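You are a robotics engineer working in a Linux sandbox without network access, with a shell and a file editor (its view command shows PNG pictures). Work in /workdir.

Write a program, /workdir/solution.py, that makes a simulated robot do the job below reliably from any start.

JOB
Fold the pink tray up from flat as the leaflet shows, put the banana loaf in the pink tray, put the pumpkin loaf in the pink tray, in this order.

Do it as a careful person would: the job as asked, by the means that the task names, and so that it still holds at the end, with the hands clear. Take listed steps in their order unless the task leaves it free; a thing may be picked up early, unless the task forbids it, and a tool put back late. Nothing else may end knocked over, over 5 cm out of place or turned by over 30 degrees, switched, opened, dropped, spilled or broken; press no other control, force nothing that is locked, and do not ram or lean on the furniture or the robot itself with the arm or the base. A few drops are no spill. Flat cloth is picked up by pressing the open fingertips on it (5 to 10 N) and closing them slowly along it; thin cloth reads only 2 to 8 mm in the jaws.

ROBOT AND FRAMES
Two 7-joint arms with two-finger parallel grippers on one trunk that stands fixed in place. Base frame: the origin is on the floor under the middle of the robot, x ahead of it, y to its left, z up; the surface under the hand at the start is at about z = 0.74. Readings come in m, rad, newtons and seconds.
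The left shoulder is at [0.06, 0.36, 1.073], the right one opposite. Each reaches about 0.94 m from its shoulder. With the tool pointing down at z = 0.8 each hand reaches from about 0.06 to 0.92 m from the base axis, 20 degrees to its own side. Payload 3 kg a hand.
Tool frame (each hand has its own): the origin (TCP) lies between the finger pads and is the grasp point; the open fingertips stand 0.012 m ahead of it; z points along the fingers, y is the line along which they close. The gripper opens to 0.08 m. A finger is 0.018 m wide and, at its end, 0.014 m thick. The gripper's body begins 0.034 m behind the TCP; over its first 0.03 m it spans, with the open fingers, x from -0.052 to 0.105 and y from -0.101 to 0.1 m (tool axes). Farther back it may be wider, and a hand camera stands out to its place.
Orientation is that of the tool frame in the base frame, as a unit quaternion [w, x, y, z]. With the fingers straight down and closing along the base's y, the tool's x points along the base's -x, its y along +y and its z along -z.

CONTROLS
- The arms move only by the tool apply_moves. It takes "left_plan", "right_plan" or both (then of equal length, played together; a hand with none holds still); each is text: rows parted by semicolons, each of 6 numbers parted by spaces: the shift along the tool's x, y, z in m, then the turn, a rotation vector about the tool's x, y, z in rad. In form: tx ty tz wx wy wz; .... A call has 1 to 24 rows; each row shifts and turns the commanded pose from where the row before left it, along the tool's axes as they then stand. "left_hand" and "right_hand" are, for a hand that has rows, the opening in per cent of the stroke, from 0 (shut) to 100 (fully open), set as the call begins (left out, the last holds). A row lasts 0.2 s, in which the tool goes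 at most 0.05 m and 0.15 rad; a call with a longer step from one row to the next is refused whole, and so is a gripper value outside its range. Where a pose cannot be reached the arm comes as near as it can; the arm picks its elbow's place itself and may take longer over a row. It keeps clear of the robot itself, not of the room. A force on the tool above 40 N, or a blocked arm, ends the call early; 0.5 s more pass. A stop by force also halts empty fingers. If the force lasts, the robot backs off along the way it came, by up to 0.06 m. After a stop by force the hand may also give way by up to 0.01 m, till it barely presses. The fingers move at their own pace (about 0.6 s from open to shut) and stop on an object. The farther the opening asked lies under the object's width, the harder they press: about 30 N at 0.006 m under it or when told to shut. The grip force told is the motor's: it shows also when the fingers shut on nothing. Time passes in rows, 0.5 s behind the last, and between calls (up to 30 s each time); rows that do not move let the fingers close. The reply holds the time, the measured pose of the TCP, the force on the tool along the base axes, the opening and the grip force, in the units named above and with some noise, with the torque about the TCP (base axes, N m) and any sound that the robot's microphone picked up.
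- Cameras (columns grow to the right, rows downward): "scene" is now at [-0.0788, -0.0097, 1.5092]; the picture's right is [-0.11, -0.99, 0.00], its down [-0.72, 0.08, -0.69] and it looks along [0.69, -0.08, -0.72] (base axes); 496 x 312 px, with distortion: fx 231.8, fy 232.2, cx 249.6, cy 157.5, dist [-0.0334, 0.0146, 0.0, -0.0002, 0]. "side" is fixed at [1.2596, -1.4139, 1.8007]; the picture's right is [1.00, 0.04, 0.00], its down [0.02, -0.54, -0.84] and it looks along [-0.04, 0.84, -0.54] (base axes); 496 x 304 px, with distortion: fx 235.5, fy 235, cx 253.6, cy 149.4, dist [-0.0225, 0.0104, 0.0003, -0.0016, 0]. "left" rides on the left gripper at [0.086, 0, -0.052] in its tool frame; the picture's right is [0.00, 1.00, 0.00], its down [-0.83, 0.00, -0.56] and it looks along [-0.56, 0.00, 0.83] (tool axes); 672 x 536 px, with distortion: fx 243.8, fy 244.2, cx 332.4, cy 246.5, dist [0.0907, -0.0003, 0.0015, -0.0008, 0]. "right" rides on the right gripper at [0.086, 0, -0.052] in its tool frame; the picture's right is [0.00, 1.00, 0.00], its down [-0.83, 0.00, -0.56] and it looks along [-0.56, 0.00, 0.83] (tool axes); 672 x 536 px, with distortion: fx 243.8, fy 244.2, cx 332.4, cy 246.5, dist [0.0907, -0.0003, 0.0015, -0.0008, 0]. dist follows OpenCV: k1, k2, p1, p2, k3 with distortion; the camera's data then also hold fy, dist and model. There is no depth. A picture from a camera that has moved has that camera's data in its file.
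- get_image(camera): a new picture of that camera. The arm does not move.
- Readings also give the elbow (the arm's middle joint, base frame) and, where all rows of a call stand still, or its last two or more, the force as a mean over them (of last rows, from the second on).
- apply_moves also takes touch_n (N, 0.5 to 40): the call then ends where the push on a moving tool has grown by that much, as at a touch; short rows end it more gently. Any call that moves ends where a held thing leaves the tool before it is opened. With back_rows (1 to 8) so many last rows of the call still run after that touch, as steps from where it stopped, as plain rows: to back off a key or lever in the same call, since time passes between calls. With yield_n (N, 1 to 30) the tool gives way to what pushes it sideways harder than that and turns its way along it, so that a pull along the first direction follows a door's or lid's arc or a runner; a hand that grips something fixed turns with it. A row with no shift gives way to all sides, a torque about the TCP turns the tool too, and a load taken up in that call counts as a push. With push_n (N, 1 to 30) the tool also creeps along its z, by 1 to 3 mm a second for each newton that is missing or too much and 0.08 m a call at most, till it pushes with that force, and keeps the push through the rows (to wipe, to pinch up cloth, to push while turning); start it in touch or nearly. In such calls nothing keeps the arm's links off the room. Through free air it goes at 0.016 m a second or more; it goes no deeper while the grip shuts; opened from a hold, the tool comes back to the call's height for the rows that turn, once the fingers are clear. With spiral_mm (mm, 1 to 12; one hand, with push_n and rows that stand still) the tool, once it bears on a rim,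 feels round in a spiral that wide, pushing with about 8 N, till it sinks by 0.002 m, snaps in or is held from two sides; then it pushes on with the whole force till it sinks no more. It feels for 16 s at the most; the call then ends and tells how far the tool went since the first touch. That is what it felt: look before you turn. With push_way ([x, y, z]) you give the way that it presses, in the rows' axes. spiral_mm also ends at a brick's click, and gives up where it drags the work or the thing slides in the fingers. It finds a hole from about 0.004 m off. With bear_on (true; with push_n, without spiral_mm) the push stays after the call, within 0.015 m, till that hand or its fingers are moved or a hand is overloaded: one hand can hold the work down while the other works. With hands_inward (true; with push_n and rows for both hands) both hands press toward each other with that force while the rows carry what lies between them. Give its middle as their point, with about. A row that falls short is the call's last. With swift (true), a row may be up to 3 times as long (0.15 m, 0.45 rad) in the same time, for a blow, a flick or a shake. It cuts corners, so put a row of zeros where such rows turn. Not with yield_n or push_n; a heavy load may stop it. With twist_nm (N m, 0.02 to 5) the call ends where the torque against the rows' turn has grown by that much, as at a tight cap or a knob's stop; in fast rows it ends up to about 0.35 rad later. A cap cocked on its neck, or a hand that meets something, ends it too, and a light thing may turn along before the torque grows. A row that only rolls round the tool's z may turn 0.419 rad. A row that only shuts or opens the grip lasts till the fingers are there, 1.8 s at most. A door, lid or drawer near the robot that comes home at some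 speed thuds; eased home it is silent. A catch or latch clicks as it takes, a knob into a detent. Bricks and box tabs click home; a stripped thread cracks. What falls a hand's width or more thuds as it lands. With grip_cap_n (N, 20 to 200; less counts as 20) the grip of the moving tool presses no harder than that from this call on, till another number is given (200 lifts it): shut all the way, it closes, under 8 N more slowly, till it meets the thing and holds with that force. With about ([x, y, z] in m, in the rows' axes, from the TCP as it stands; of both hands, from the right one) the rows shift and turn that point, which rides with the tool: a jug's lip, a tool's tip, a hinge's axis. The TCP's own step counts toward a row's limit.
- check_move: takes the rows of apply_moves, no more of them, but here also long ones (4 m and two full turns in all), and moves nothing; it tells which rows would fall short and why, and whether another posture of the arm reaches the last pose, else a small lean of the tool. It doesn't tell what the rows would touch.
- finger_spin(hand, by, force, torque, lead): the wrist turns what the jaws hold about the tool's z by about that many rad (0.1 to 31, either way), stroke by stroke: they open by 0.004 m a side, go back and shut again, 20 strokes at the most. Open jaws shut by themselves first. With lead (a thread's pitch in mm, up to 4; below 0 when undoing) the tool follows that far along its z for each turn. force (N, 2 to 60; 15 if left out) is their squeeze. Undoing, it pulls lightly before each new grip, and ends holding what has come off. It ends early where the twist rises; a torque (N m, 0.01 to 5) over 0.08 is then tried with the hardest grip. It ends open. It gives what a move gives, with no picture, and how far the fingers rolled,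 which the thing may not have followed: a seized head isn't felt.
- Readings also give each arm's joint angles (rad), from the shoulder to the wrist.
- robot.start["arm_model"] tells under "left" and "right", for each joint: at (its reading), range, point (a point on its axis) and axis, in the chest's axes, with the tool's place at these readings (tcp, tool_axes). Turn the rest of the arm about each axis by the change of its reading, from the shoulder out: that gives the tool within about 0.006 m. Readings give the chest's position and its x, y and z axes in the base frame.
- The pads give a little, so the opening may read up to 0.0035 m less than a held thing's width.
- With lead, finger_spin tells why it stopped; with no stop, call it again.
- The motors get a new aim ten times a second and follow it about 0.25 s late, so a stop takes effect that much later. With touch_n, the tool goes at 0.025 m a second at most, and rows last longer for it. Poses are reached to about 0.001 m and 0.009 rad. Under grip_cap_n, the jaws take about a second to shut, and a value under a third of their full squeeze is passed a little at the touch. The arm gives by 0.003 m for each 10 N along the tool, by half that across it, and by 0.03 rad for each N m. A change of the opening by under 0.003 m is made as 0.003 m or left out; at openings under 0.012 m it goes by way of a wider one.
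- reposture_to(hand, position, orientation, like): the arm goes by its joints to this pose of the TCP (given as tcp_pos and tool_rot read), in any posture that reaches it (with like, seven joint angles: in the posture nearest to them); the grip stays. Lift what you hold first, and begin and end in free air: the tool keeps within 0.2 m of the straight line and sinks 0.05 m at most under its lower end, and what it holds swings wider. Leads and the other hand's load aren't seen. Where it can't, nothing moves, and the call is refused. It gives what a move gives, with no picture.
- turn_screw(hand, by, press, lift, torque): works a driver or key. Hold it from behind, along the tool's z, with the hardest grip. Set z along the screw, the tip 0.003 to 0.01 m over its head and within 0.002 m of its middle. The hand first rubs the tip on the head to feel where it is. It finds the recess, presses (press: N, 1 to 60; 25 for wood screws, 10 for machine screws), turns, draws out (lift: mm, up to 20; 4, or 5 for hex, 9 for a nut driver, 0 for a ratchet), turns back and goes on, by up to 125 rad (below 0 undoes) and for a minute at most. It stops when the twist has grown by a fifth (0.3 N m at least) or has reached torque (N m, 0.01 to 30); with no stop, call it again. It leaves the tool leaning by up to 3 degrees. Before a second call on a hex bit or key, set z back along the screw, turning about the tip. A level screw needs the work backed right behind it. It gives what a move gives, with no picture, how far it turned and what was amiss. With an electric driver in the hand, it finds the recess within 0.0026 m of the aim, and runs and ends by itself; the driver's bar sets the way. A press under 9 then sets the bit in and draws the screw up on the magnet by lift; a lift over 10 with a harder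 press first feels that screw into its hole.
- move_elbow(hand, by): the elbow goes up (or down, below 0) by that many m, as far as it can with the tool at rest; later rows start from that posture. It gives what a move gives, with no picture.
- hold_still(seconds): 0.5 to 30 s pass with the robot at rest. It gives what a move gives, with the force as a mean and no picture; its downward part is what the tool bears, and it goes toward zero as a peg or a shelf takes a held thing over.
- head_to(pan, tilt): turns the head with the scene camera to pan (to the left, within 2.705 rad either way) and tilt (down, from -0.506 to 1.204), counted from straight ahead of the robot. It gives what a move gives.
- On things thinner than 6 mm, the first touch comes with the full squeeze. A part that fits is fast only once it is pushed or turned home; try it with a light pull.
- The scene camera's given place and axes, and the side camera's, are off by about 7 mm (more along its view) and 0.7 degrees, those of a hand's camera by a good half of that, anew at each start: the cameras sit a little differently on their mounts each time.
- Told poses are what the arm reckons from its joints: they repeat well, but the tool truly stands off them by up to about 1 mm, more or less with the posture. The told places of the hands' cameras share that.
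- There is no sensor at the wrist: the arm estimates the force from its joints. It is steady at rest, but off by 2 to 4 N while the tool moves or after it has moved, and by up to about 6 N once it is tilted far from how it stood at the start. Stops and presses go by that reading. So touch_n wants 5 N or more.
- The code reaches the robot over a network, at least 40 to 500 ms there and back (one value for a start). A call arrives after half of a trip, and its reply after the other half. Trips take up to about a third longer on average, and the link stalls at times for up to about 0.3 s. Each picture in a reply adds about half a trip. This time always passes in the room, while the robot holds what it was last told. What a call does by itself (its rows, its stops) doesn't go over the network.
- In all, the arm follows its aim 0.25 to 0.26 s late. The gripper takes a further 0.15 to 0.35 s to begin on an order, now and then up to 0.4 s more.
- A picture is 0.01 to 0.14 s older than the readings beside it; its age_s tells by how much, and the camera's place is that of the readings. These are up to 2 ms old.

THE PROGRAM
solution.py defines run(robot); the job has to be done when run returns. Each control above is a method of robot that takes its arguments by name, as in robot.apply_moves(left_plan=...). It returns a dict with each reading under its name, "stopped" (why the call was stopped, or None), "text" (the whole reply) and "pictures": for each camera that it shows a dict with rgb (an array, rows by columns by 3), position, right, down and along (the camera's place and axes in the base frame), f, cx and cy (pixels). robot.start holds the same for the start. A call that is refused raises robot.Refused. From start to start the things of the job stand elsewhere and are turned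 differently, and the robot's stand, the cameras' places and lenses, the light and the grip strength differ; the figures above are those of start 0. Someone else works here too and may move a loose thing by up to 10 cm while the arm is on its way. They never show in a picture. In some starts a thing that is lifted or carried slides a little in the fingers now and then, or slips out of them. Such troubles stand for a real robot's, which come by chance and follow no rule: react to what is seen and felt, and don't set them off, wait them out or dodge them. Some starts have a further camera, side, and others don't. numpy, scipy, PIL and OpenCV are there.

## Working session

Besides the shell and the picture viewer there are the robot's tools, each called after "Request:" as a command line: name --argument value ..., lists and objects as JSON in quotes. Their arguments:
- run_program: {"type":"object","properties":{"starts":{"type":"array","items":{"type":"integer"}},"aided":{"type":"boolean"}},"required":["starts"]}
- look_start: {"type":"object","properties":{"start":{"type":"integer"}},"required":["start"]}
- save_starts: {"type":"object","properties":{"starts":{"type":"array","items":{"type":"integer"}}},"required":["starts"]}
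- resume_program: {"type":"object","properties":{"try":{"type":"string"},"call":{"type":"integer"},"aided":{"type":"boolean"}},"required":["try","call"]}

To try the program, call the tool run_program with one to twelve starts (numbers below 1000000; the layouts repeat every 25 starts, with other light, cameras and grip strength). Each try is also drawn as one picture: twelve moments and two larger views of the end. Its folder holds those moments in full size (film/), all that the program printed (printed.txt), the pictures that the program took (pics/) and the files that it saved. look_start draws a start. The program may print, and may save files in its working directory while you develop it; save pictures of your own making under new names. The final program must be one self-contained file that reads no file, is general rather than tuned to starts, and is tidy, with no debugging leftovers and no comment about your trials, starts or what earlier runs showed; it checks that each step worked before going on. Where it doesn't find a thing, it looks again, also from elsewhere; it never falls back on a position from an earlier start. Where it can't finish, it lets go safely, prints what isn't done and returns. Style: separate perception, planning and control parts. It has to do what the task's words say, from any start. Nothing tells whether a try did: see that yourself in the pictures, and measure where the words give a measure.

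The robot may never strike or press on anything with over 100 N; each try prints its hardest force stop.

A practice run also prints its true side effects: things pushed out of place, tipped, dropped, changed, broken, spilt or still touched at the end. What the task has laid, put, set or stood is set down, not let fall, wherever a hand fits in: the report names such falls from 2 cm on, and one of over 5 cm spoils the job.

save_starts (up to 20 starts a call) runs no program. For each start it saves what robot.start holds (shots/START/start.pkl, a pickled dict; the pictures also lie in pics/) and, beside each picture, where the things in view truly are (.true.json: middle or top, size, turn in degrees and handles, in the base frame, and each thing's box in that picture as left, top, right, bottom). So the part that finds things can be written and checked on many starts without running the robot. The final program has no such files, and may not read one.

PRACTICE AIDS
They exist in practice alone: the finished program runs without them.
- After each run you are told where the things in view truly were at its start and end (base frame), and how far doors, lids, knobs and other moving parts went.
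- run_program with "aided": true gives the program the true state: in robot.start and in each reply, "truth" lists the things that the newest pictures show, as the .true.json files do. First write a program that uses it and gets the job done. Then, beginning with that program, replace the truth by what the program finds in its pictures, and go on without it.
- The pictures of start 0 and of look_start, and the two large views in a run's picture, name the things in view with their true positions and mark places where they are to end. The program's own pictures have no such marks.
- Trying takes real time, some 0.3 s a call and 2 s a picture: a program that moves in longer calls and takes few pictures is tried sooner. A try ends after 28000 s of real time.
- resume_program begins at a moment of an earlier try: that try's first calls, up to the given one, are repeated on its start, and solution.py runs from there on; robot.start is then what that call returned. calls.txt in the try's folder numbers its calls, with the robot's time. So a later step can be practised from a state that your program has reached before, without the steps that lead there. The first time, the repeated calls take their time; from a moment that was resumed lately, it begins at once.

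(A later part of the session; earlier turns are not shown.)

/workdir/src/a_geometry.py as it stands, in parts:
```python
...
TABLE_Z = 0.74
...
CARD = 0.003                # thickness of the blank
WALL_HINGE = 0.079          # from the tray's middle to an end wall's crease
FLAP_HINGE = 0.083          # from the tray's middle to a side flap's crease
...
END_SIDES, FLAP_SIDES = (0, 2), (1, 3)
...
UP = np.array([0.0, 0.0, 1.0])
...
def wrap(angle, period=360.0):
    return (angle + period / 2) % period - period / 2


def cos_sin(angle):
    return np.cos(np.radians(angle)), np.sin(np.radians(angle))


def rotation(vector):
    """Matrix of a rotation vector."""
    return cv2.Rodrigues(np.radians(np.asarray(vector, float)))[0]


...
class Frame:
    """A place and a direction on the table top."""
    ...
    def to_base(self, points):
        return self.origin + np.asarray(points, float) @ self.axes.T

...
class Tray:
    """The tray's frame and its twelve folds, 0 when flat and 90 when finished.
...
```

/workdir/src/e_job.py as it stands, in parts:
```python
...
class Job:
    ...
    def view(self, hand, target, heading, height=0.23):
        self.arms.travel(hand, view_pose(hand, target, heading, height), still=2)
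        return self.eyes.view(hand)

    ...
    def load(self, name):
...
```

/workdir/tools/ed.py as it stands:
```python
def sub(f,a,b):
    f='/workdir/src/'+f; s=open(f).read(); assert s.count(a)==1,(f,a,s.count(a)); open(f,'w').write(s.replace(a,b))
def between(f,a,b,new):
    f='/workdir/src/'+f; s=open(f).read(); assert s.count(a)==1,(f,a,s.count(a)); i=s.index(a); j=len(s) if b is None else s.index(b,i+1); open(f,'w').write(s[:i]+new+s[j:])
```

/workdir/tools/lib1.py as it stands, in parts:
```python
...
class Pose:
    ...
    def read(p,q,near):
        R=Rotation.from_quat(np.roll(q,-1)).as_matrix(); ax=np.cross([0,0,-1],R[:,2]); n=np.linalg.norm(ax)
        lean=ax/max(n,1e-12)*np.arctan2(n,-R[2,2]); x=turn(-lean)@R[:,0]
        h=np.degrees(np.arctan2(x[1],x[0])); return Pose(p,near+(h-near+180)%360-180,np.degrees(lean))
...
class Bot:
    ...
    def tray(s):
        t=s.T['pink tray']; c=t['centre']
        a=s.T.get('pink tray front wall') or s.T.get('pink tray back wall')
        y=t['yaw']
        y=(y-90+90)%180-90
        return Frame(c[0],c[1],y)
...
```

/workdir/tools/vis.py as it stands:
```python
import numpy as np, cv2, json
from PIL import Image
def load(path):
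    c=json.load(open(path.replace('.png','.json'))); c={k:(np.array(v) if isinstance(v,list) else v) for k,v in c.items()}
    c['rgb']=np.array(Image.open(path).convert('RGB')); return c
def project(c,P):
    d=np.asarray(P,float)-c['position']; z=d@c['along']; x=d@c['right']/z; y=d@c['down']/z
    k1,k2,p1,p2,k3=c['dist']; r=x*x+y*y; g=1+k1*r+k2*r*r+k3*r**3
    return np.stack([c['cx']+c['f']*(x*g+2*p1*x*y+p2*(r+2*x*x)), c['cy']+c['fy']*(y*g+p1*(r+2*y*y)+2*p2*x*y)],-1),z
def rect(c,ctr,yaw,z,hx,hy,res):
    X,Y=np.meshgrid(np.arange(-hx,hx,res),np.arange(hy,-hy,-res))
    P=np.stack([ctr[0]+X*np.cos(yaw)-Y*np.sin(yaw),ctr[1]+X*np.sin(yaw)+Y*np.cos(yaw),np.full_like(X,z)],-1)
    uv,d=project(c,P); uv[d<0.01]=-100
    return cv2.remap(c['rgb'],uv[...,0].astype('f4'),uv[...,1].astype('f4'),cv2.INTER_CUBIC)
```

```bash
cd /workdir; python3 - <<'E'
import pickle,glob,numpy as np
from PIL import Image
V=pickle.load(open('runs/040_start5/views.pkl','rb')); P=[p for p in sorted(glob.glob('runs/040_start5/pics/*.png')) if '/000_' not in p]
print(len(V),len(P))
for v,p in list(zip(V,P))[-8:]:
    b=v['T']['banana loaf']; print(v['n'],p[-14:],np.round(v['tcp'],4),v['opening'],b['centre'],b['yaw'],b['tilt'])
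W=Image.new('RGB',(672*3,536*2))
for i,f in enumerate(P[-6:]): W.paste(Image.open(f),(672*(i%3),536*(i//3)))
W.resize((1512,804)).save('tmp/m.png')
E
sed -n '478,505p' runs/040_start5/calls.txt | tr '\n' ';'
```

```text
31 31
468 s/513_left.png [0.592  0.1252 0.9705] 0.0299 [0.779, -0.076, 0.771] 90.0 0
473 /518_right.png [ 0.7246 -0.0829  0.9379] 0.0 [0.779, -0.076, 0.771] 90.0 0
476 /521_right.png [ 0.7792 -0.0762  0.8713] 0.0691 [0.779, -0.076, 0.771] 90.0 0
479 /524_right.png [ 0.779  -0.0758  0.8215] 0.0691 [0.779, -0.076, 0.771] 90.0 0
482 /527_right.png [ 0.7791 -0.0761  0.7821] 0.0691 [0.779, -0.076, 0.771] 90.0 0
487 /532_right.png [ 0.7784 -0.076   0.7939] 0.0491 [0.779, -0.076, 0.783] 90.0 0
490 /535_right.png [0.6336 0.1416 0.8448] 0.0491 [0.634, 0.141, 0.83] 0.0 1
497 /543_right.png [0.5922 0.1252 0.9094] 0.0491 [0.593, 0.125, 0.895] 0.0 1
478 621.2 s apply_moves;479 621.3 s get_image;480 621.4 s check_move;481 623.6 s apply_moves;482 623.7 s get_image;483 623.9 s check_move;484 625.5 s apply_moves;485 625.6 s check_move;486 627.2 s apply_moves;487 627.3 s get_image;488 627.4 s check_move;489 632.8 s apply_moves;490 632.9 s get_image;491 633.1 s check_move;492 636.7 s apply_moves;493 636.8 s check_move;494 638.6 s apply_moves;495 638.7 s check_move;496 640.1 s apply_moves;497 640.2 s get_image;498 640.3 s check_move;499 642.3 s apply_moves;500 642.4 s check_move;501 645.5 s apply_moves;502 645.6 s check_move;503 647.4 s apply_moves;
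```

View /workdir/tmp/m.png

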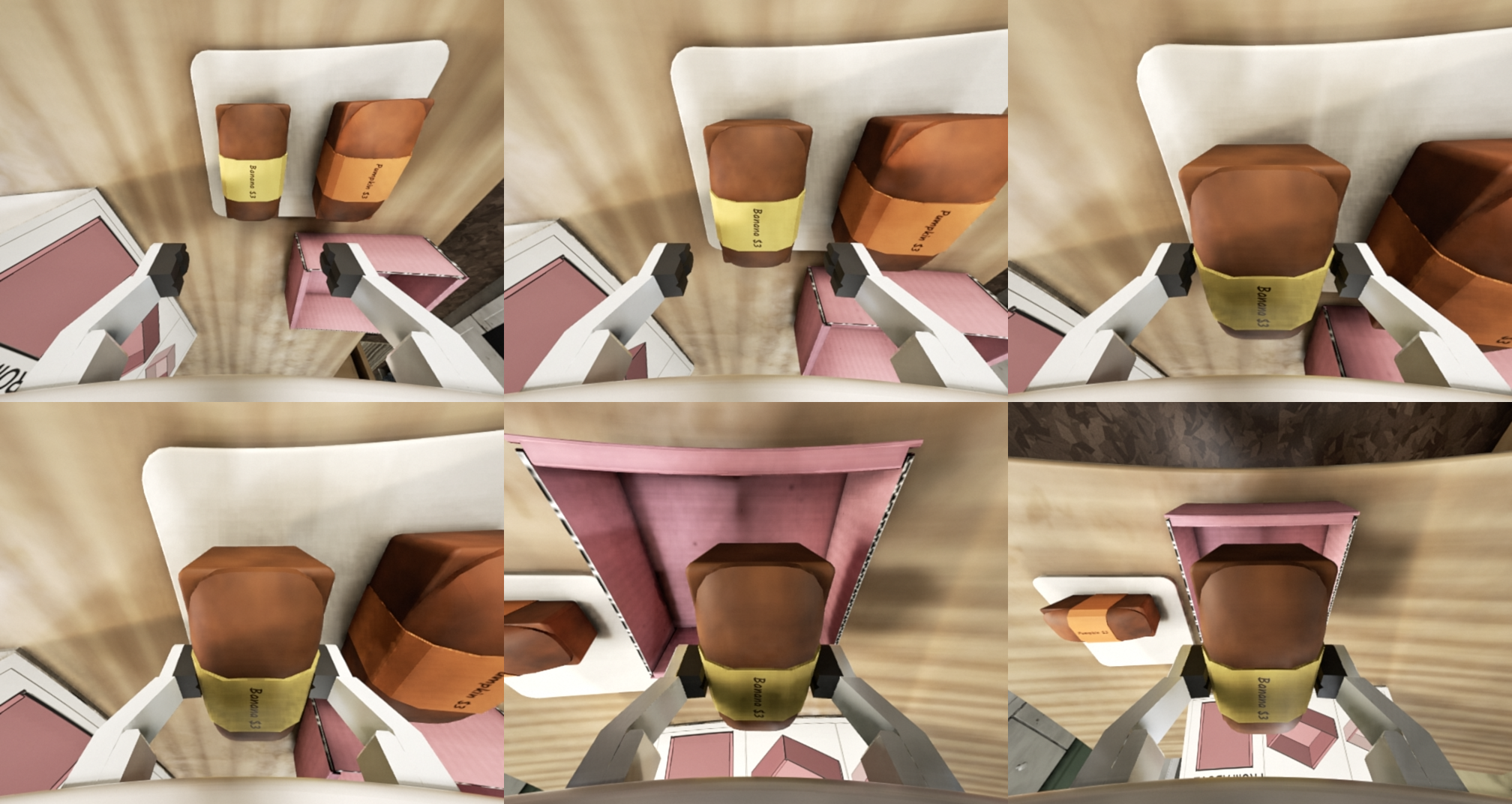

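```bash
cd /workdir && cat > tools/data.py <<'E'
import pickle,glob,numpy as np,sys,cv2
sys.path.insert(0,'/workdir/tools')
from vis import load
def code(*parts):
    g={}
    exec(compile(''.join(open('/workdir/src/'+p).read() for p in parts),'src','exec'),g); return g
def views(run):
    d=glob.glob('/workdir/runs/%s*'%run)[0]
    V=pickle.load(open(d+'/views.pkl','rb')); P=[p for p in sorted(glob.glob(d+'/pics/*.png'),key=lambda p:int(p.split('/')[-1].split('_')[0])) if '/000_' not in p]
    assert len(V)==len(P),(len(V),len(P))
    for v,p in zip(V,P): v['path']=p
    return V
RUNS=['039_start3','040_start5','040_start10','040_start8','040_start1']
def montage(ims,cols,path='/workdir/tmp/m.png',width=1600):
    ims=[np.dstack([i]*3) if i.ndim==2 else i for i in ims]; h,w=ims[0].shape[:2]; rows=-(-len(ims)//cols)
    W=np.zeros((h*rows,w*cols,3),np.uint8)
    for k,i in enumerate(ims): W[h*(k//cols):h*(k//cols+1),w*(k%cols):w*(k%cols+1)]=i
    s=min(1,width/W.shape[1]); cv2.imwrite(path,cv2.resize(W,None,fx=s,fy=s,interpolation=cv2.INTER_AREA)[...,::-1])
E
cat > tmp/f1.py <<'E'
import sys; sys.path.insert(0,'/workdir/tools')
from data import *
def feat(rgb):
    I=cv2.GaussianBlur(rgb.astype('f4'),(0,0),0.7)+4
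    u=np.log(I[...,0]/I[...,1]); v=np.log(I[...,2]/I[...,1]); m=(u>0)&(u<0.38)&(v>-0.55)&(v<-0.15)&(I[...,1]>60); m[305:]=0
    t=np.median(I[m],0); B=I*(np.array([1.22,1,0.72])/t)
    R,G,Bl=B[...,0],B[...,1],B[...,2]
    L=(1.12*R-2*G+0.88*Bl)/(G+0.3)
    return L*np.clip((Bl/G-0.76)/0.08,0,1)
ims=[]
for r,k in zip(RUNS,(20,17,15,20,11)):
    V=views(r)
    for v in (V[k],V[3]):
        p=load(v['path']); L=feat(p['rgb']); ims+=[p['rgb'][:330],cv2.applyColorMap((np.clip(L/0.6,0,1)*255).astype('u1'),cv2.COLORMAP_TURBO)[:330,:,::-1]]
montage(ims,4,width=1800)
E
python3 tmp/f1.py
```

```text
(no output)
```

View /workdir/tmp/m.png

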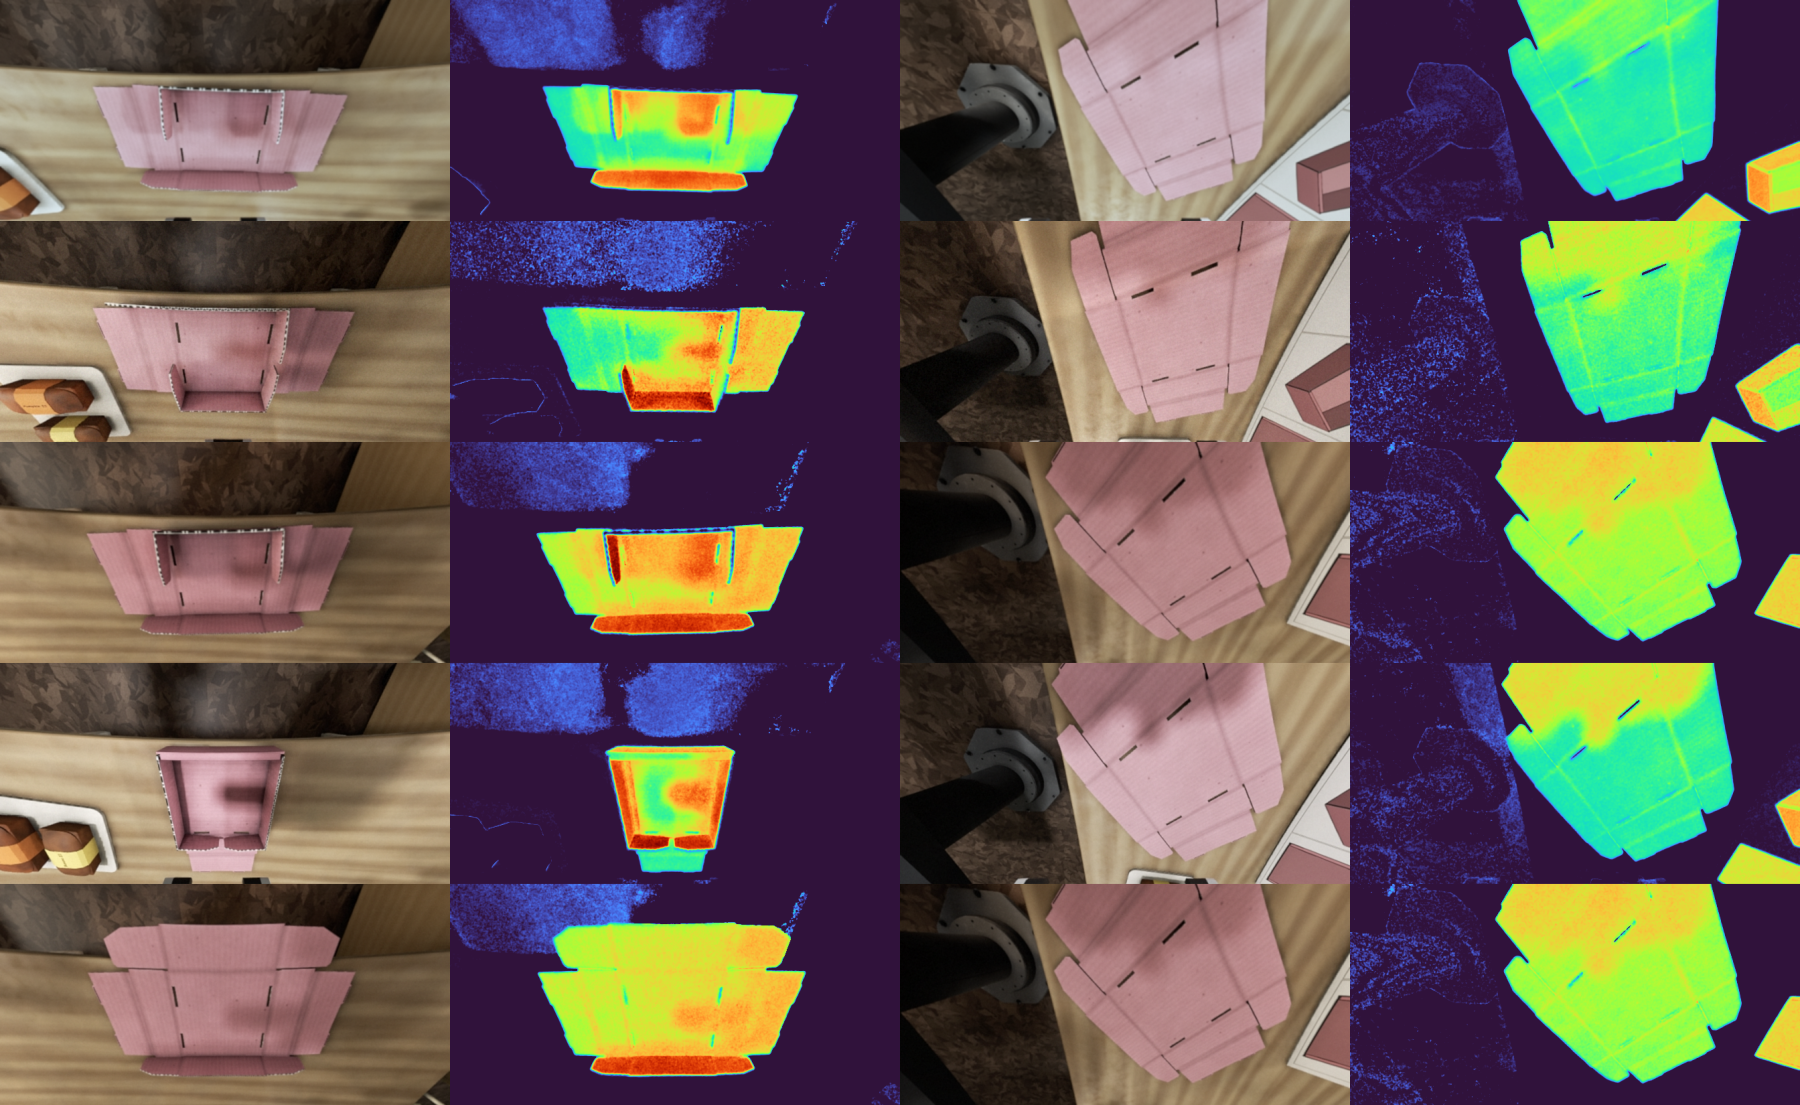

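```bash
cd /workdir && cat > src/b_perception.py <<'E'


# ======================================================================================
# Perception
# ======================================================================================

FINGER_ROW = 305            # the fingers and the hand fill a hand camera's picture below this row
WOOD = np.array([1.22, 1.0, 0.72], np.float32)      # the table's colour after white balance
MOUNT_SPREAD = np.array([0.003] * 3 + [0.4] * 3)    # how far a camera may sit off its told place


class View:
    """A hand camera's picture, undistorted and white-balanced on the table."""

    def __init__(self, picture, mount):
        self.focal = np.array([picture["f"], picture["fy"]])
        self.centre = np.array([picture["cx"], picture["cy"]])
        self.told_position = np.asarray(picture["position"], float)
        self.told_axes = np.array([picture["right"], picture["down"], picture["along"]], float).T
        self.remount(mount)

        matrix = np.array([[self.focal[0], 0, self.centre[0]], [0, self.focal[1], self.centre[1]], [0, 0, 1]])
        size = (picture["rgb"].shape[1], FINGER_ROW)
        maps = cv2.initUndistortRectifyMap(matrix, np.asarray(picture["dist"], float), None, matrix, size, cv2.CV_32F)
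        rgb = cv2.GaussianBlur(picture["rgb"].astype(np.float32), (0, 0), 0.7) + 4
        rgb = cv2.remap(rgb, *maps, cv2.INTER_LINEAR, borderMode=cv2.BORDER_REPLICATE)
        self.valid = (maps[0] >= 0) & (maps[0] <= size[0] - 1) & (maps[1] >= 0)
        red, blue = np.log(rgb[..., 0] / rgb[..., 1]), np.log(rgb[..., 2] / rgb[..., 1])
        wood = (red > 0) & (red < 0.38) & (blue > -0.55) & (blue < -0.15) & (rgb[..., 1] > 60)
        self.rgb = rgb * WOOD / (np.median(rgb[wood], axis=0) if wood.sum() > 500 else WOOD * 130)

    def remount(self, mount):
        """Corrects the camera's told place by a shift and a turn along its own axes."""
        self.position = self.told_position + self.told_axes @ mount[:3]
        self.axes = self.told_axes @ rotation(mount[3:])

    def project(self, points):
        seen = (np.asarray(points) - self.position) @ self.axes
        return self.centre + self.focal * seen[..., :2] / np.maximum(seen[..., 2:], 0.01)

    def cast(self, pixels, height):
        """Where the rays through the pixels meet the level at that height over the table."""
        flat = (np.asarray(pixels, float) - self.centre) / self.focal
        rays = np.concatenate([flat, np.ones_like(flat[..., :1])], axis=-1) @ self.axes.T
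        return self.position + rays * (TABLE_Z + height - self.position[2]) / np.minimum(rays[..., 2:], -0.05)

    def pinkness(self):
        """1 on the card's pink faces, lit or shaded, and 0 elsewhere."""
        red, green, blue = cv2.split(self.rgb)
        pink = (1.12 * red - 2 * green + 0.88 * blue) / (green + 0.3) * ramp(blue / green, 0.76, 0.84)
        level = cv2.dilate(cv2.GaussianBlur(pink, (0, 0), 0.8), np.ones((7, 7)))
        return ramp(pink / np.maximum(level, 0.1), 0.2, 0.8) * ramp(level, 0.1, 0.15)


def ramp(values, low, high):
    return np.clip((values - low) / (high - low), 0, 1)


class Comparison:
    """A map of a view, round some points, against which models are drawn at a coarseness in pixels."""

    def __init__(self, view, observed, points, coarseness):
        self.view, self.coarseness = view, coarseness
        pixels, size = view.project(points), np.array(observed.shape[::-1])
        self.corner = np.clip(pixels.min(axis=0) - 8 * coarseness - 12, 0, size - 32).astype(int)
        far = np.clip(pixels.max(axis=0) + 8 * coarseness + 12, self.corner + 32, size).astype(int)
        self.size = (far - self.corner) // coarseness
        far = self.corner + self.size * coarseness
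        window = np.s_[self.corner[1]:far[1], self.corner[0]:far[0]]
        self.observed = self._reduce(observed[window])
        self.weight = self._reduce(view.valid[window]) ** 4

    def _reduce(self, image):
        small = cv2.resize(image.astype(np.float32), tuple(self.size.tolist()), interpolation=cv2.INTER_AREA)
        return cv2.GaussianBlur(small, (0, 0), 0.9)

    def draw(self, faces):
        """Paints (corners, shade) faces in their order, at three times the resolution."""
        canvas = np.zeros(3 * self.size[::-1], np.uint8)
        pixels = self.view.project(np.concatenate([corners for corners, _ in faces]))
        pixels = np.clip(((pixels - self.corner + 0.5) * 3 / self.coarseness - 0.5) * 16, -2e5, 2e5)
        pixels, first = np.rint(pixels).astype(np.int32), 0
        for corners, shade in faces:
            cv2.fillConvexPoly(canvas, pixels[first:first + len(corners)], 255 * shade, shift=4)
            first += len(corners)
        return self._reduce(canvas) / 255

    def residual(self, faces):
        return ((self.draw(faces) - self.observed) * self.weight).ravel()

    def misfit(self, faces):
        """The share of the model's outline that disagrees with the map, in units of the coarseness."""
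        drawn = self.draw(faces)
        near = cv2.dilate(drawn, np.ones((5, 5))) * self.weight
        rim = (near * (1 - cv2.erode(drawn, np.ones((5, 5))))).sum() / 4
        return ((drawn - self.observed) ** 2 * near).sum() / rim if rim > 20 else np.inf


def descend(residual, values, steps, rounds):
    """Damped Gauss-Newton; steps are the changes that move the drawing by about a pixel."""
    values, free = np.array(values, float), np.flatnonzero(steps)
    trials = np.diag(steps)[free]
    for _ in range(rounds):
        slopes = np.array([residual(values + trial) - residual(values - trial) for trial in trials]) / 2
        change = -np.linalg.solve(slopes @ slopes.T + 0.05 * np.eye(len(free)), slopes @ residual(values))
        values += np.clip(change, -3, 3) @ trials
        if np.abs(change).max() < 0.1:
            break
    return values


# Outlines of the panels as (out from the crease, along the crease); True marks a cut edge to the next corner.
FLOOR_PANEL = [(-0.079, -0.083, False), (0.079, -0.083, False), (0.079, 0.083, False), (-0.079, 0.083, False)]
WALL_PANEL = [(0, -0.079, False), (0.052, -0.079, True), (0.052, 0.079, False), (0, 0.079, False)]
EAR_PANEL = [(0, 0.0035, True), (0.070, 0.0035, True), (0.073, 0.006, True), (0.073, 0.034, True),
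             (0.047, 0.0455, True), (0, 0.050, False)]
FLAP_PANELS = [[(0, -near, True), (length, -far, last), (length, far, True), (0, near, False)]
               for length, near, far, last in ((0.0535, 0.079, 0.079, False), (0.0065, 0.079, 0.079, False),
                                               (0.050, 0.0755, 0.072, True))]
SLOTS = [np.array([[x * 0.025, y * 0.074, CARD + 1e-4], [x * 0.057, y * 0.074, CARD + 1e-4],
                   [x * 0.057, y * 0.078, CARD + 1e-4], [x * 0.025, y * 0.078, CARD + 1e-4]])
         for x in (-1, 1) for y in (-1, 1)]


def tray_panels(tray):
    """Each panel as (outline, origin, first axis, second axis, normal) in the base frame."""
    frame = tray.frame
    yield FLOOR_PANEL, frame.to_base(UP * CARD / 2), frame.axes[:, 0], frame.axes[:, 1], UP
    for side, folds in enumerate(tray.folds):
        cos, sin = cos_sin(frame.yaw + 90 * side)
        out, along = np.array([cos, sin, 0]), np.array([-sin, cos, 0])
        if side in END_SIDES:
            hinge = frame.origin + WALL_HINGE * out + UP * CARD / 2
            cos, sin = cos_sin(folds[0])
            rise, normal = cos * out + sin * UP, cos * UP - sin * out
            yield WALL_PANEL, hinge, rise, along, normal
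            for sign, (cos, sin) in zip((-1, 1), map(cos_sin, folds[1:])):
                yield (EAR_PANEL, hinge + sign * WALL_HINGE * along, sign * cos * along + sin * normal, rise,
                       cos * normal - sign * sin * along)
        else:
            hinge = frame.origin + FLAP_HINGE * out + UP * CARD / 2
            for outline, (cos, sin) in zip(FLAP_PANELS, map(cos_sin, np.cumsum(folds))):
                rise = cos * out + sin * UP
                yield outline, hinge, rise, along, cos * UP - sin * out
                hinge = hinge + outline[1][0] * rise


def tray_faces(tray, eye):
    """The tray's faces turned to the eye as (corners, 1 for pink or 0), lowest first."""
    faces = [(tray.frame.to_base(slot), 0) for slot in SLOTS]
    for outline, origin, first, second, normal in tray_panels(tray):
        flat = np.array(outline)[:, :2]
        middle = origin + flat @ [first, second]
        half = normal * np.copysign(CARD / 2, normal @ (eye - origin))
        faces.append((middle + half, 1))
        eye_x, eye_y = first @ (eye - origin), second @ (eye - origin)
        for index, (x, y, cut) in enumerate(outline):
            after = (index + 1) % len(outline)
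            if (outline[after][1] - y) * (eye_x - x) > (outline[after][0] - x) * (eye_y - y):
                faces.append((middle[[index, after, after, index]] + [half, half, -half, -half], int(not cut)))
    return sorted(faces, key=lambda face: face[0][:, 2].sum() / len(face[0]))


def as_values(tray):
    return np.concatenate([tray.frame.xy, [tray.frame.yaw], tray.folds.ravel()])


def as_tray(values):
    return Tray(Frame(*values[:3]), np.reshape(values[3:15], (4, 3)))


def compare_tray(view, pink, tray, coarseness):
    corners = np.concatenate([corners for corners, _ in tray_faces(tray, view.position)])
    return Comparison(view, pink, corners, coarseness)


def refine_tray(view, pink, tray, loose, coarseness, rounds):
    """Fits the tray's place and the folds marked in loose."""
    comparison = compare_tray(view, pink, tray, coarseness)
    steps = np.concatenate([[0.001, 0.001, 0.4], loose.ravel() * 1.0]) * coarseness
    return as_tray(descend(lambda values: comparison.residual(tray_faces(as_tray(values), view.position)),
                           as_values(tray), steps, rounds))


def tray_misfit(view, pink, tray, coarseness=2):
    return compare_tray(view, pink, tray, coarseness).misfit(tray_faces(tray, view.position))
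E
cat > tmp/f2.py <<'E'
import sys,time; sys.path.insert(0,'/workdir/tools')
from data import *
g=code('a_geometry.py','b_perception.py'); globals().update(g)
np.set_printoptions(precision=1,suppress=True,linewidth=200)
ims=[]
for r,k in zip(RUNS,(20,17,15,20,11)):
    v=views(r)[k]; w=View(load(v['path']),np.zeros(6)); pink=w.pinkness(); T=Tray(Frame(*v['true'][:3]),v['true'][3])
    t=time.time(); F=refine_tray(w,pink,T,np.zeros((4,3)),2,6); F=refine_tray(w,pink,F,T.folds>20,1,6)
    print(r,'%.2fs'%(time.time()-t),(F.frame.xy-T.frame.xy)*1e3,'%.1f'%(F.frame.yaw-T.frame.yaw),(F.folds-T.folds).ravel(),tray_misfit(w,pink,F),tray_misfit(w,pink,T))
    c=Comparison(w,pink,np.array([[0.3,-1,0.74],[0.3,1,0.74],[2,0,0.74]]),1); d=c.draw(tray_faces(F,w.position))
    ims+=[(np.clip(w.rgb/2,0,1)*255).astype('u1')[40:300,90:580],(np.dstack([d,c.observed,c.observed])*255).astype('u1')[40:300,90:580]]
montage(ims,4,width=1900)
E
python3 tmp/f2.py
```

```text
039_start3 0.10s [ 0.3 -2.8] 0.3 [ 1.2 -1.4 -1.8  0.   0.   0.   0.   0.   0.   0.   0.   0. ] 0.08569959 0.24691413
040_start5 0.13s [-2.7  1.2] -0.6 [-1.8 -1.4 -1.8  0.   0.   0.   0.5 -3.4  0.   0.   0.   0. ] 0.13274619 0.31023848
040_start10 0.14s [-0.  -0.8] 0.2 [ 0.5 -2.9 -1.3  0.   0.   0.  -9.2  0.   0.   0.   0.   0. ] 0.40867418 0.5362567
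040_start8 0.16s [-1.4 -3. ] 0.4 [ 0.1 -2.4 -2.9 -2.9  9.1  0.2 -0.2  0.8 -2.   0.   0.   0. ] 0.039485075 0.32769972
040_start1 0.11s [-3.7 -2.2] 0.3 [  0.    0.    0.    0.    0.    0.  -14.4   0.    0.    0.    0.    0. ] 0.5048419 0.78748673
```

View /workdir/tmp/m.png

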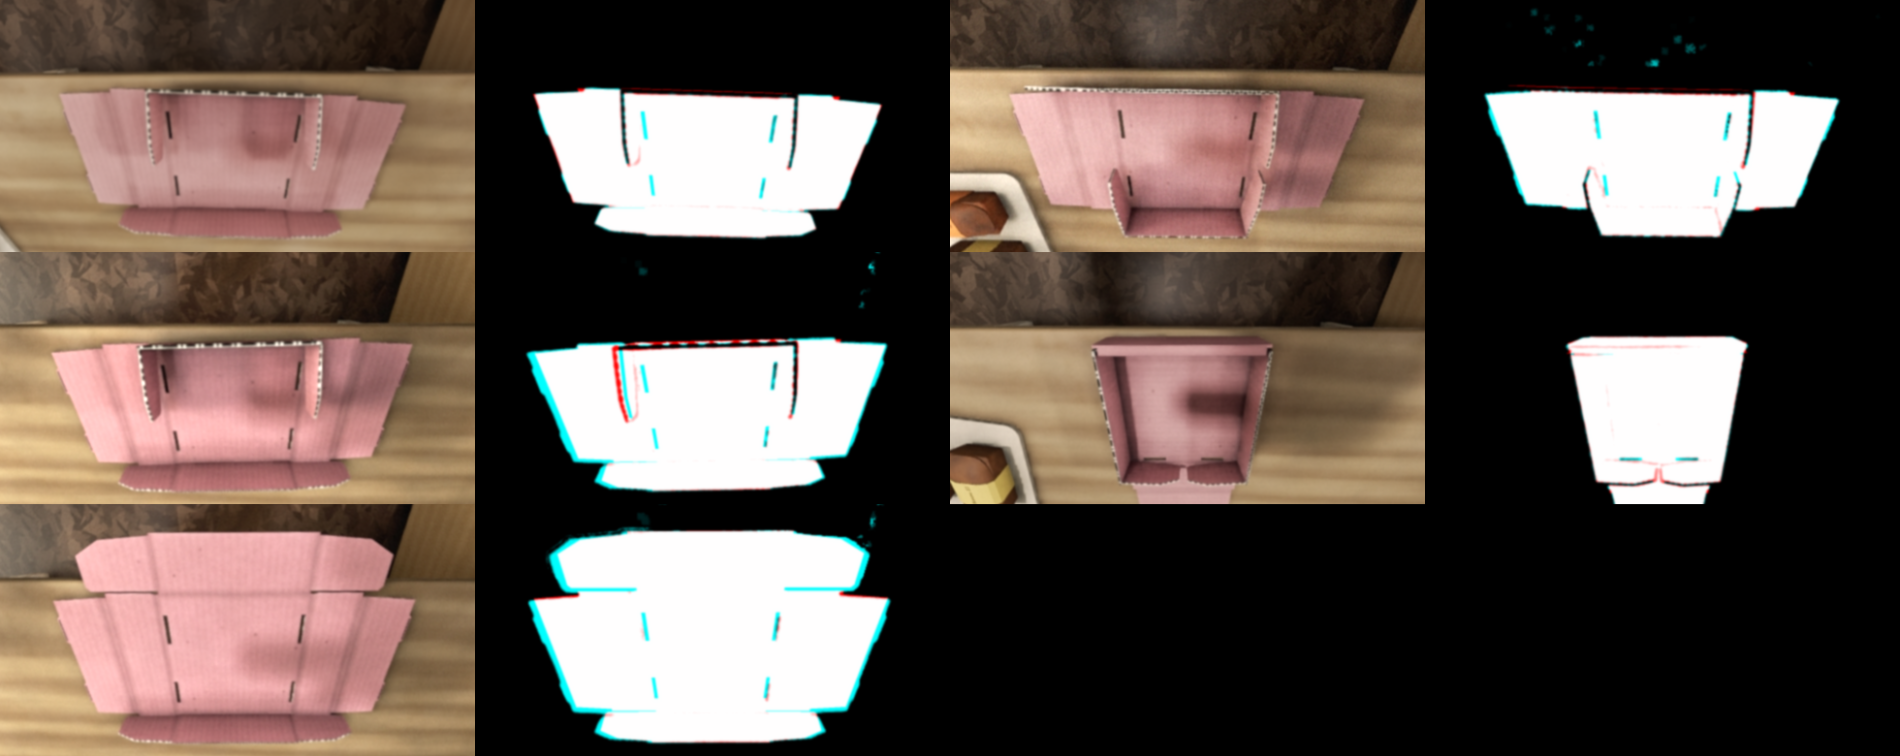

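```bash
cd /workdir && python3 - <<'E'
import sys; sys.path.insert(0,'tools')
from ed import *
between('b_perception.py','SLOTS = [','\n\ndef tray_panels','')
sub('b_perception.py','faces = [(tray.frame.to_base(slot), 0) for slot in SLOTS]','faces = []')
sub('b_perception.py','MOUNT_SPREAD = np.array([0.003] * 3 + [0.4] * 3) ','MOUNT_SPREAD = np.array([0.003, 0.003, 0.005, 0.4, 0.4, 0.4])')
E
cat >> src/b_perception.py <<'E'


def scan_folds(view, pink, tray, loose):
    """Tries each loose fold through its range, from the floor outward, and keeps what fits best."""
    comparison = compare_tray(view, pink, Tray(tray.frame), 2)

    def cost(folds):
        return np.square(comparison.residual(tray_faces(Tray(tray.frame, folds), view.position))).sum()

    folds = tray.folds
    for fold, side in np.argwhere(loose.T):
        trials = np.repeat(folds[None], 25, axis=0)
        trials[1:, side, fold] = np.linspace(0, 115, 24)
        costs = np.array([cost(trial) for trial in trials])
        costs[0] -= 0.5
        folds = trials[np.argmin(costs)]
    return Tray(tray.frame, folds)


def settle_tray(view, pink, tray, loose):
    rigid = np.zeros((4, 3), bool)
    tray = refine_tray(view, pink, tray, rigid, 4, 6)
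    for _ in range(2 * loose.any()):
        tray = refine_tray(view, pink, scan_folds(view, pink, tray, loose), loose, 2, 4)
    return refine_tray(view, pink, tray, loose, 1, 5)


def search_tray(view, pink, folds):
    """The best place for a tray with these folds on the largest pink patch in the view."""
    count, labels, stats, _ = cv2.connectedComponentsWithStats(((pink > 0.5) & view.valid).astype(np.uint8))
    if count < 2 or stats[1:, cv2.CC_STAT_AREA].max() < 1500:
        return None
    rows, columns = np.nonzero(labels == 1 + np.argmax(stats[1:, cv2.CC_STAT_AREA]))
    points = view.cast(np.c_[columns, rows], 0.02 * folds.any())
    middle = np.average(points, axis=0, weights=np.linalg.norm(points - view.position, axis=1) ** 3)
    rigid = np.zeros((4, 3), bool)
    trials = [refine_tray(view, pink, Tray(Frame(*middle[:2], yaw), folds), rigid, 8, 12)
              for yaw in range(0, 360 if folds.any() else 180, 20)]
    trials = [refine_tray(view, pink, trial, rigid, 3, 4)
              for trial in sorted(trials, key=lambda trial: tray_misfit(view, pink, trial, 8))[:6]]
    return min(trials, key=lambda trial: tray_misfit(view, pink, trial))


def calibrate(views, tray):
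    """Fits a camera's mount to its views of the flat blank. Returns mount, tray and worst misfit."""
    pinks, mount = [view.pinkness() for view in views], np.zeros(6)
    for coarseness in (4, 2, 1):
        comparisons = [compare_tray(view, pink, tray, coarseness) for view, pink in zip(views, pinks)]

        def residual(values):
            parts = [values[3:] / MOUNT_SPREAD * 1.5]
            for view, comparison in zip(views, comparisons):
                view.remount(values[3:])
                parts.append(comparison.residual(tray_faces(Tray(Frame(*values[:3])), view.position)))
            return np.concatenate(parts)

        steps = np.array([0.001, 0.001, 0.4, 0.001, 0.001, 0.002, 0.2, 0.2, 0.3]) * coarseness
        values = descend(residual, [*tray.frame.xy, tray.frame.yaw, *mount], steps, 8)
        tray, mount = Tray(Frame(*values[:3])), values[3:]
    for view in views:
        view.remount(mount)
    return mount, tray, max(tray_misfit(view, pink, tray) for view, pink in zip(views, pinks))
E
cat > tmp/f3.py <<'E'
import sys,time; sys.path.insert(0,'/workdir/tools')
from data import *
g=code('a_geometry.py','b_perception.py'); globals().update(g)
np.set_printoptions(precision=1,suppress=True,linewidth=200)
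M={}
def err(F,T): return '%s %.1f'%((F.frame.xy-T.frame.xy)*1e3,wrap(F.frame.yaw-T.frame.yaw,180))
for r in RUNS:
    V=views(r); W=[View(load(v['path']),np.zeros(6)) for v in V[:6]]; T=Tray(Frame(*V[0]['true'][:3]))
    t=time.time(); F=search_tray(W[0],W[0].pinkness(),np.zeros((4,3))); print(r,'search',err(F,T),'%.1fs'%(time.time()-t))
    for h,ids in(('left',(0,2,3)),('left',(2,3)),('right',(4,5))):
        t=time.time(); m,G,mis=calibrate([W[i] for i in ids],F); print('  ',h,ids,m[:3]*1e3,np.round(m[3:],2).tolist(),err(G,T),'%.3f %.1fs'%(mis,time.time()-t)); M[r,h]=m
pickle.dump(M,open('/workdir/tmp/mounts.pkl','wb'))
E
python3 tmp/f3.py
```

```text
039_start3 search [-1.3 -2.2] 0.6 0.4s
   left (0, 2, 3) [ 2.7 -2.6 -0.7] [-0.1, 0.18, 0.24] [-2.3  1.8] 0.5 0.106 0.9s
   left (2, 3) [ 3.7 -1.4 -0.4] [0.16, 0.04, 0.28] [-2.1  2. ] 0.4 0.102 0.6s
   right (4, 5) [-7.6 -1.7 -4.2] [-0.04, -0.78, 0.19] [ 0.2 -3.6] -0.2 0.085 0.8s
040_start5 search [-3.8  0.7] -0.4 0.4s
   left (0, 2, 3) [-4.1 -2.3  4.1] [-0.35, 0.37, 0.29] [-2.2 -0.1] -0.5 0.135 1.3s
   left (2, 3) [-2.7 -1.2  4. ] [-0.11, -0.01, 0.55] [-2.4 -0.2] -0.9 0.132 0.9s
   right (4, 5) [-1.  -0.3  8.4] [-0.09, -0.16, -0.27] [-5.7 -0.3] 0.4 0.083 0.7s
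040_start10 search [-3.  -4.6] -0.5 0.5s
   left (0, 2, 3) [ 1.4 -0.6 10.1] [0.4, 0.17, 0.28] [-0.1  0.3] -0.5 0.133 0.8s
   left (2, 3) [ 2.8 -1.2 10.1] [0.28, 0.03, 0.36] [ 0.7 -0.1] -0.6 0.112 0.8s
   right (4, 5) [ 4.6 -1.9  2.4] [0.03, -0.02, 0.15] [ 0.3 -2.4] -0.8 0.100 0.9s
040_start8 search [-4.2 -2.6] -0.5 0.4s
   left (0, 2, 3) [1.7 0.6 3.9] [-0.03, 0.2, -0.02] [-1.1  0.3] -0.3 0.138 1.4s
   left (2, 3) [3.3 1.9 3.9] [0.22, 0.06, -0.21] [-1.  1.] -0.2 0.135 1.0s
   right (4, 5) [-1.7 -0.5 11.5] [-0.2, -0.25, 0.44] [ 0.2 -3.7] -1.2 0.108 1.0s
040_start1 search [-3.  -4.6] -0.5 0.4s
   left (0, 2, 3) [ 1.4 -0.6 10.1] [0.4, 0.17, 0.28] [-0.1  0.3] -0.5 0.133 0.8s
   left (2, 3) [ 2.8 -1.2 10.1] [0.28, 0.03, 0.36] [ 0.7 -0.1] -0.6 0.112 0.7s
   right (4, 5) [ 4.6 -1.9  2.4] [0.03, -0.02, 0.15] [ 0.3 -2.4] -0.8 0.100 0.8s
```

```bash
cd /workdir && sed -i "s#d=glob.glob('/workdir/runs/%s\*'%run)\[0\]#d='/workdir/runs/'+run#" tools/data.py && cat > tools/geo.py <<'E'
import sys,time; sys.path.insert(0,'/workdir/tools')
from data import *
g=code('a_geometry.py','b_perception.py'); globals().update(g)
np.set_printoptions(precision=2,suppress=True,linewidth=200)
names='wall wallw e_s0 e_s1 e_k e_ks e_tip e_ts outer outw top topw inner in0 in1 fl_x'.split()
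G0=np.array([52,79,3.5,50,47,45.5,73,34,53.5,79,6.5,79,50,75.5,72,79.])
def setgeo(G):
    d=dict(zip(names,G/1e3)); w,ww=d['wall'],d['wallw']
    g['FLOOR_PANEL']=[(-0.079,-0.083,False),(0.079,-0.083,False),(0.079,0.083,False),(-0.079,0.083,False)]
    g['WALL_PANEL']=[(0,-ww,False),(w,-ww,True),(w,ww,False),(0,ww,False)]
    g['EAR_PANEL']=[(0,d['e_s0'],True),(d['e_tip']-0.003,d['e_s0'],True),(d['e_tip'],d['e_s0']+0.0025,True),(d['e_tip'],d['e_ts'],True),(d['e_k'],d['e_ks'],True),(0,d['e_s1'],False)]
    g['FLAP_PANELS']=[[(0,-n,True),(l,-f,la),(l,f,True),(0,n,False)] for l,n,f,la in((d['outer'],d['outw'],d['outw'],False),(d['top'],d['topw'],d['topw'],False),(d['inner'],d['in0'],d['in1'],True))]
items=[]; keys=[]
for r in RUNS:
    for i,v in enumerate(views(r)):
        if v['hand']=='right' and i not in(4,5): continue
        k=(r,v['hand'])
        if k not in keys: keys.append(k)
        w=View(load(v['path']),np.zeros(6)); items.append(dict(k=keys.index(k),w=w,pink=w.pinkness(),T=np.r_[v['true'][:3],v['true'][3].ravel()],d=np.zeros(3),i=i))
G=G0.copy(); M=np.zeros((len(keys),6)); ms=np.array([.001,.001,.002,.2,.2,.3]); ds=np.array([.001,.001,.4]); ng=len(G)
for it,c in enumerate((4,2,2,2,1,1,1,1)):
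    N=ng+6*len(keys)+3*len(items); H=np.zeros((N,N)); b=np.zeros(N); tot=0
    for n,a in enumerate(items):
        def res(x):
            setgeo(x[:ng]); a['w'].remount(x[ng:ng+6]); T=a['T'].copy(); T[:3]+=x[ng+6:]; return cmp.residual(tray_faces(as_tray(T),a['w'].position))
        a['w'].remount(M[a['k']]); cmp=compare_tray(a['w'],a['pink'],as_tray(a['T']),c)
        x=np.r_[G,M[a['k']],a['d']]; st=np.r_[np.ones(ng),ms,ds]; r=res(x); tot+=r@r
        J=np.array([(res(x+e*c)-res(x-e*c))/2/c for e in np.diag(st)]); ix=np.r_[np.arange(ng),ng+6*a['k']+np.arange(6),ng+6*len(keys)+3*n+np.arange(3)]
        H[np.ix_(ix,ix)]+=J@J.T; b[ix]+=J@r
        p=ix[-3:]; wgt=15/c**3/(np.array([.0004,.0004,.3])/ds)**2; H[p,p]+=wgt; b[p]+=wgt*a['d']/ds
    H[np.arange(ng),np.arange(ng)]+=2 if c==1 else 20; b[:ng]+=2*(G-G0)/c**3
    d=-np.linalg.solve(H+1e-2*np.eye(N),b); G+=d[:ng]; M+=d[ng:ng+6*len(keys)].reshape(-1,6)*ms
    for n,a in enumerate(items): a['d']+=d[ng+6*len(keys)+3*n:][:3]*ds
    print(it,c,tot)
print(dict(zip(names,G.round(1).tolist())))
for k,m in zip(keys,M): print(k,m[:3]*1e3,m[3:],'d',np.array([a['d']*[1e3,1e3,1] for a in items if keys[a['k']]==k]).std(0))
pickle.dump(dict(zip(keys,M)),open('/workdir/tmp/mounts_true.pkl','wb'))
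E
time python3 tools/geo.py
```

```text
0 4 5317.7656
1 2 8333.996
2 2 6114.665
3 2 5960.2373
4 1 36549.6
5 1 35321.14
6 1 35232.07
7 1 35204.22
{'wall': 53.2, 'wallw': 80.0, 'e_s0': 2.3, 'e_s1': 51.5, 'e_k': 50.5, 'e_ks': 48.0, 'e_tip': 75.8, 'e_ts': 35.3, 'outer': 53.0, 'outw': 80.9, 'top': 7.5, 'topw': 77.5, 'inner': 51.5, 'in0': 77.0, 'in1': 73.0, 'fl_x': 79.0}
('039_start3', 'left') [ 3.06 -1.79 -2.95] [-0.35 -0.09  0.22] d [0.41 0.15 0.2 ]
('039_start3', 'right') [-7.76 -0.53 -7.3 ] [-0.1  -0.38 -0.28] d [0.1  0.06 0.05]
('040_start5', 'left') [-4.15 -0.19  1.58] [-0.32  0.54 -0.1 ] d [0.36 0.16 0.2 ]
('040_start5', 'right') [-1.81  3.92  5.3 ] [ 0.19 -0.51  0.35] d [0.   0.1  0.02]
('040_start10', 'left') [ 1.28 -2.14  6.47] [0.08 0.29 0.28] d [0.41 0.2  0.19]
('040_start10', 'right') [ 4.24  0.44 -0.51] [ 0.14  0.41 -0.51] d [0.01 0.06 0.04]
('040_start8', 'left') [2.43 2.73 1.48] [0.04 0.08 0.01] d [0.32 0.19 0.22]
('040_start8', 'right') [-2.05  1.74  8.47] [-0.08  0.24 -0.34] d [0.04 0.03 0.03]
('040_start1', 'left') [-0.2  -0.03  0.  ] [-0.   -0.09  0.02] d [0.33 0.17 0.17]
('040_start1', 'right') [0.22 2.77 3.13] [-0.22  0.16  0.03] d [0.01 0.02 0.04]
real	0m57.671s
user	1m45.000s
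sys	0m0.932s
```

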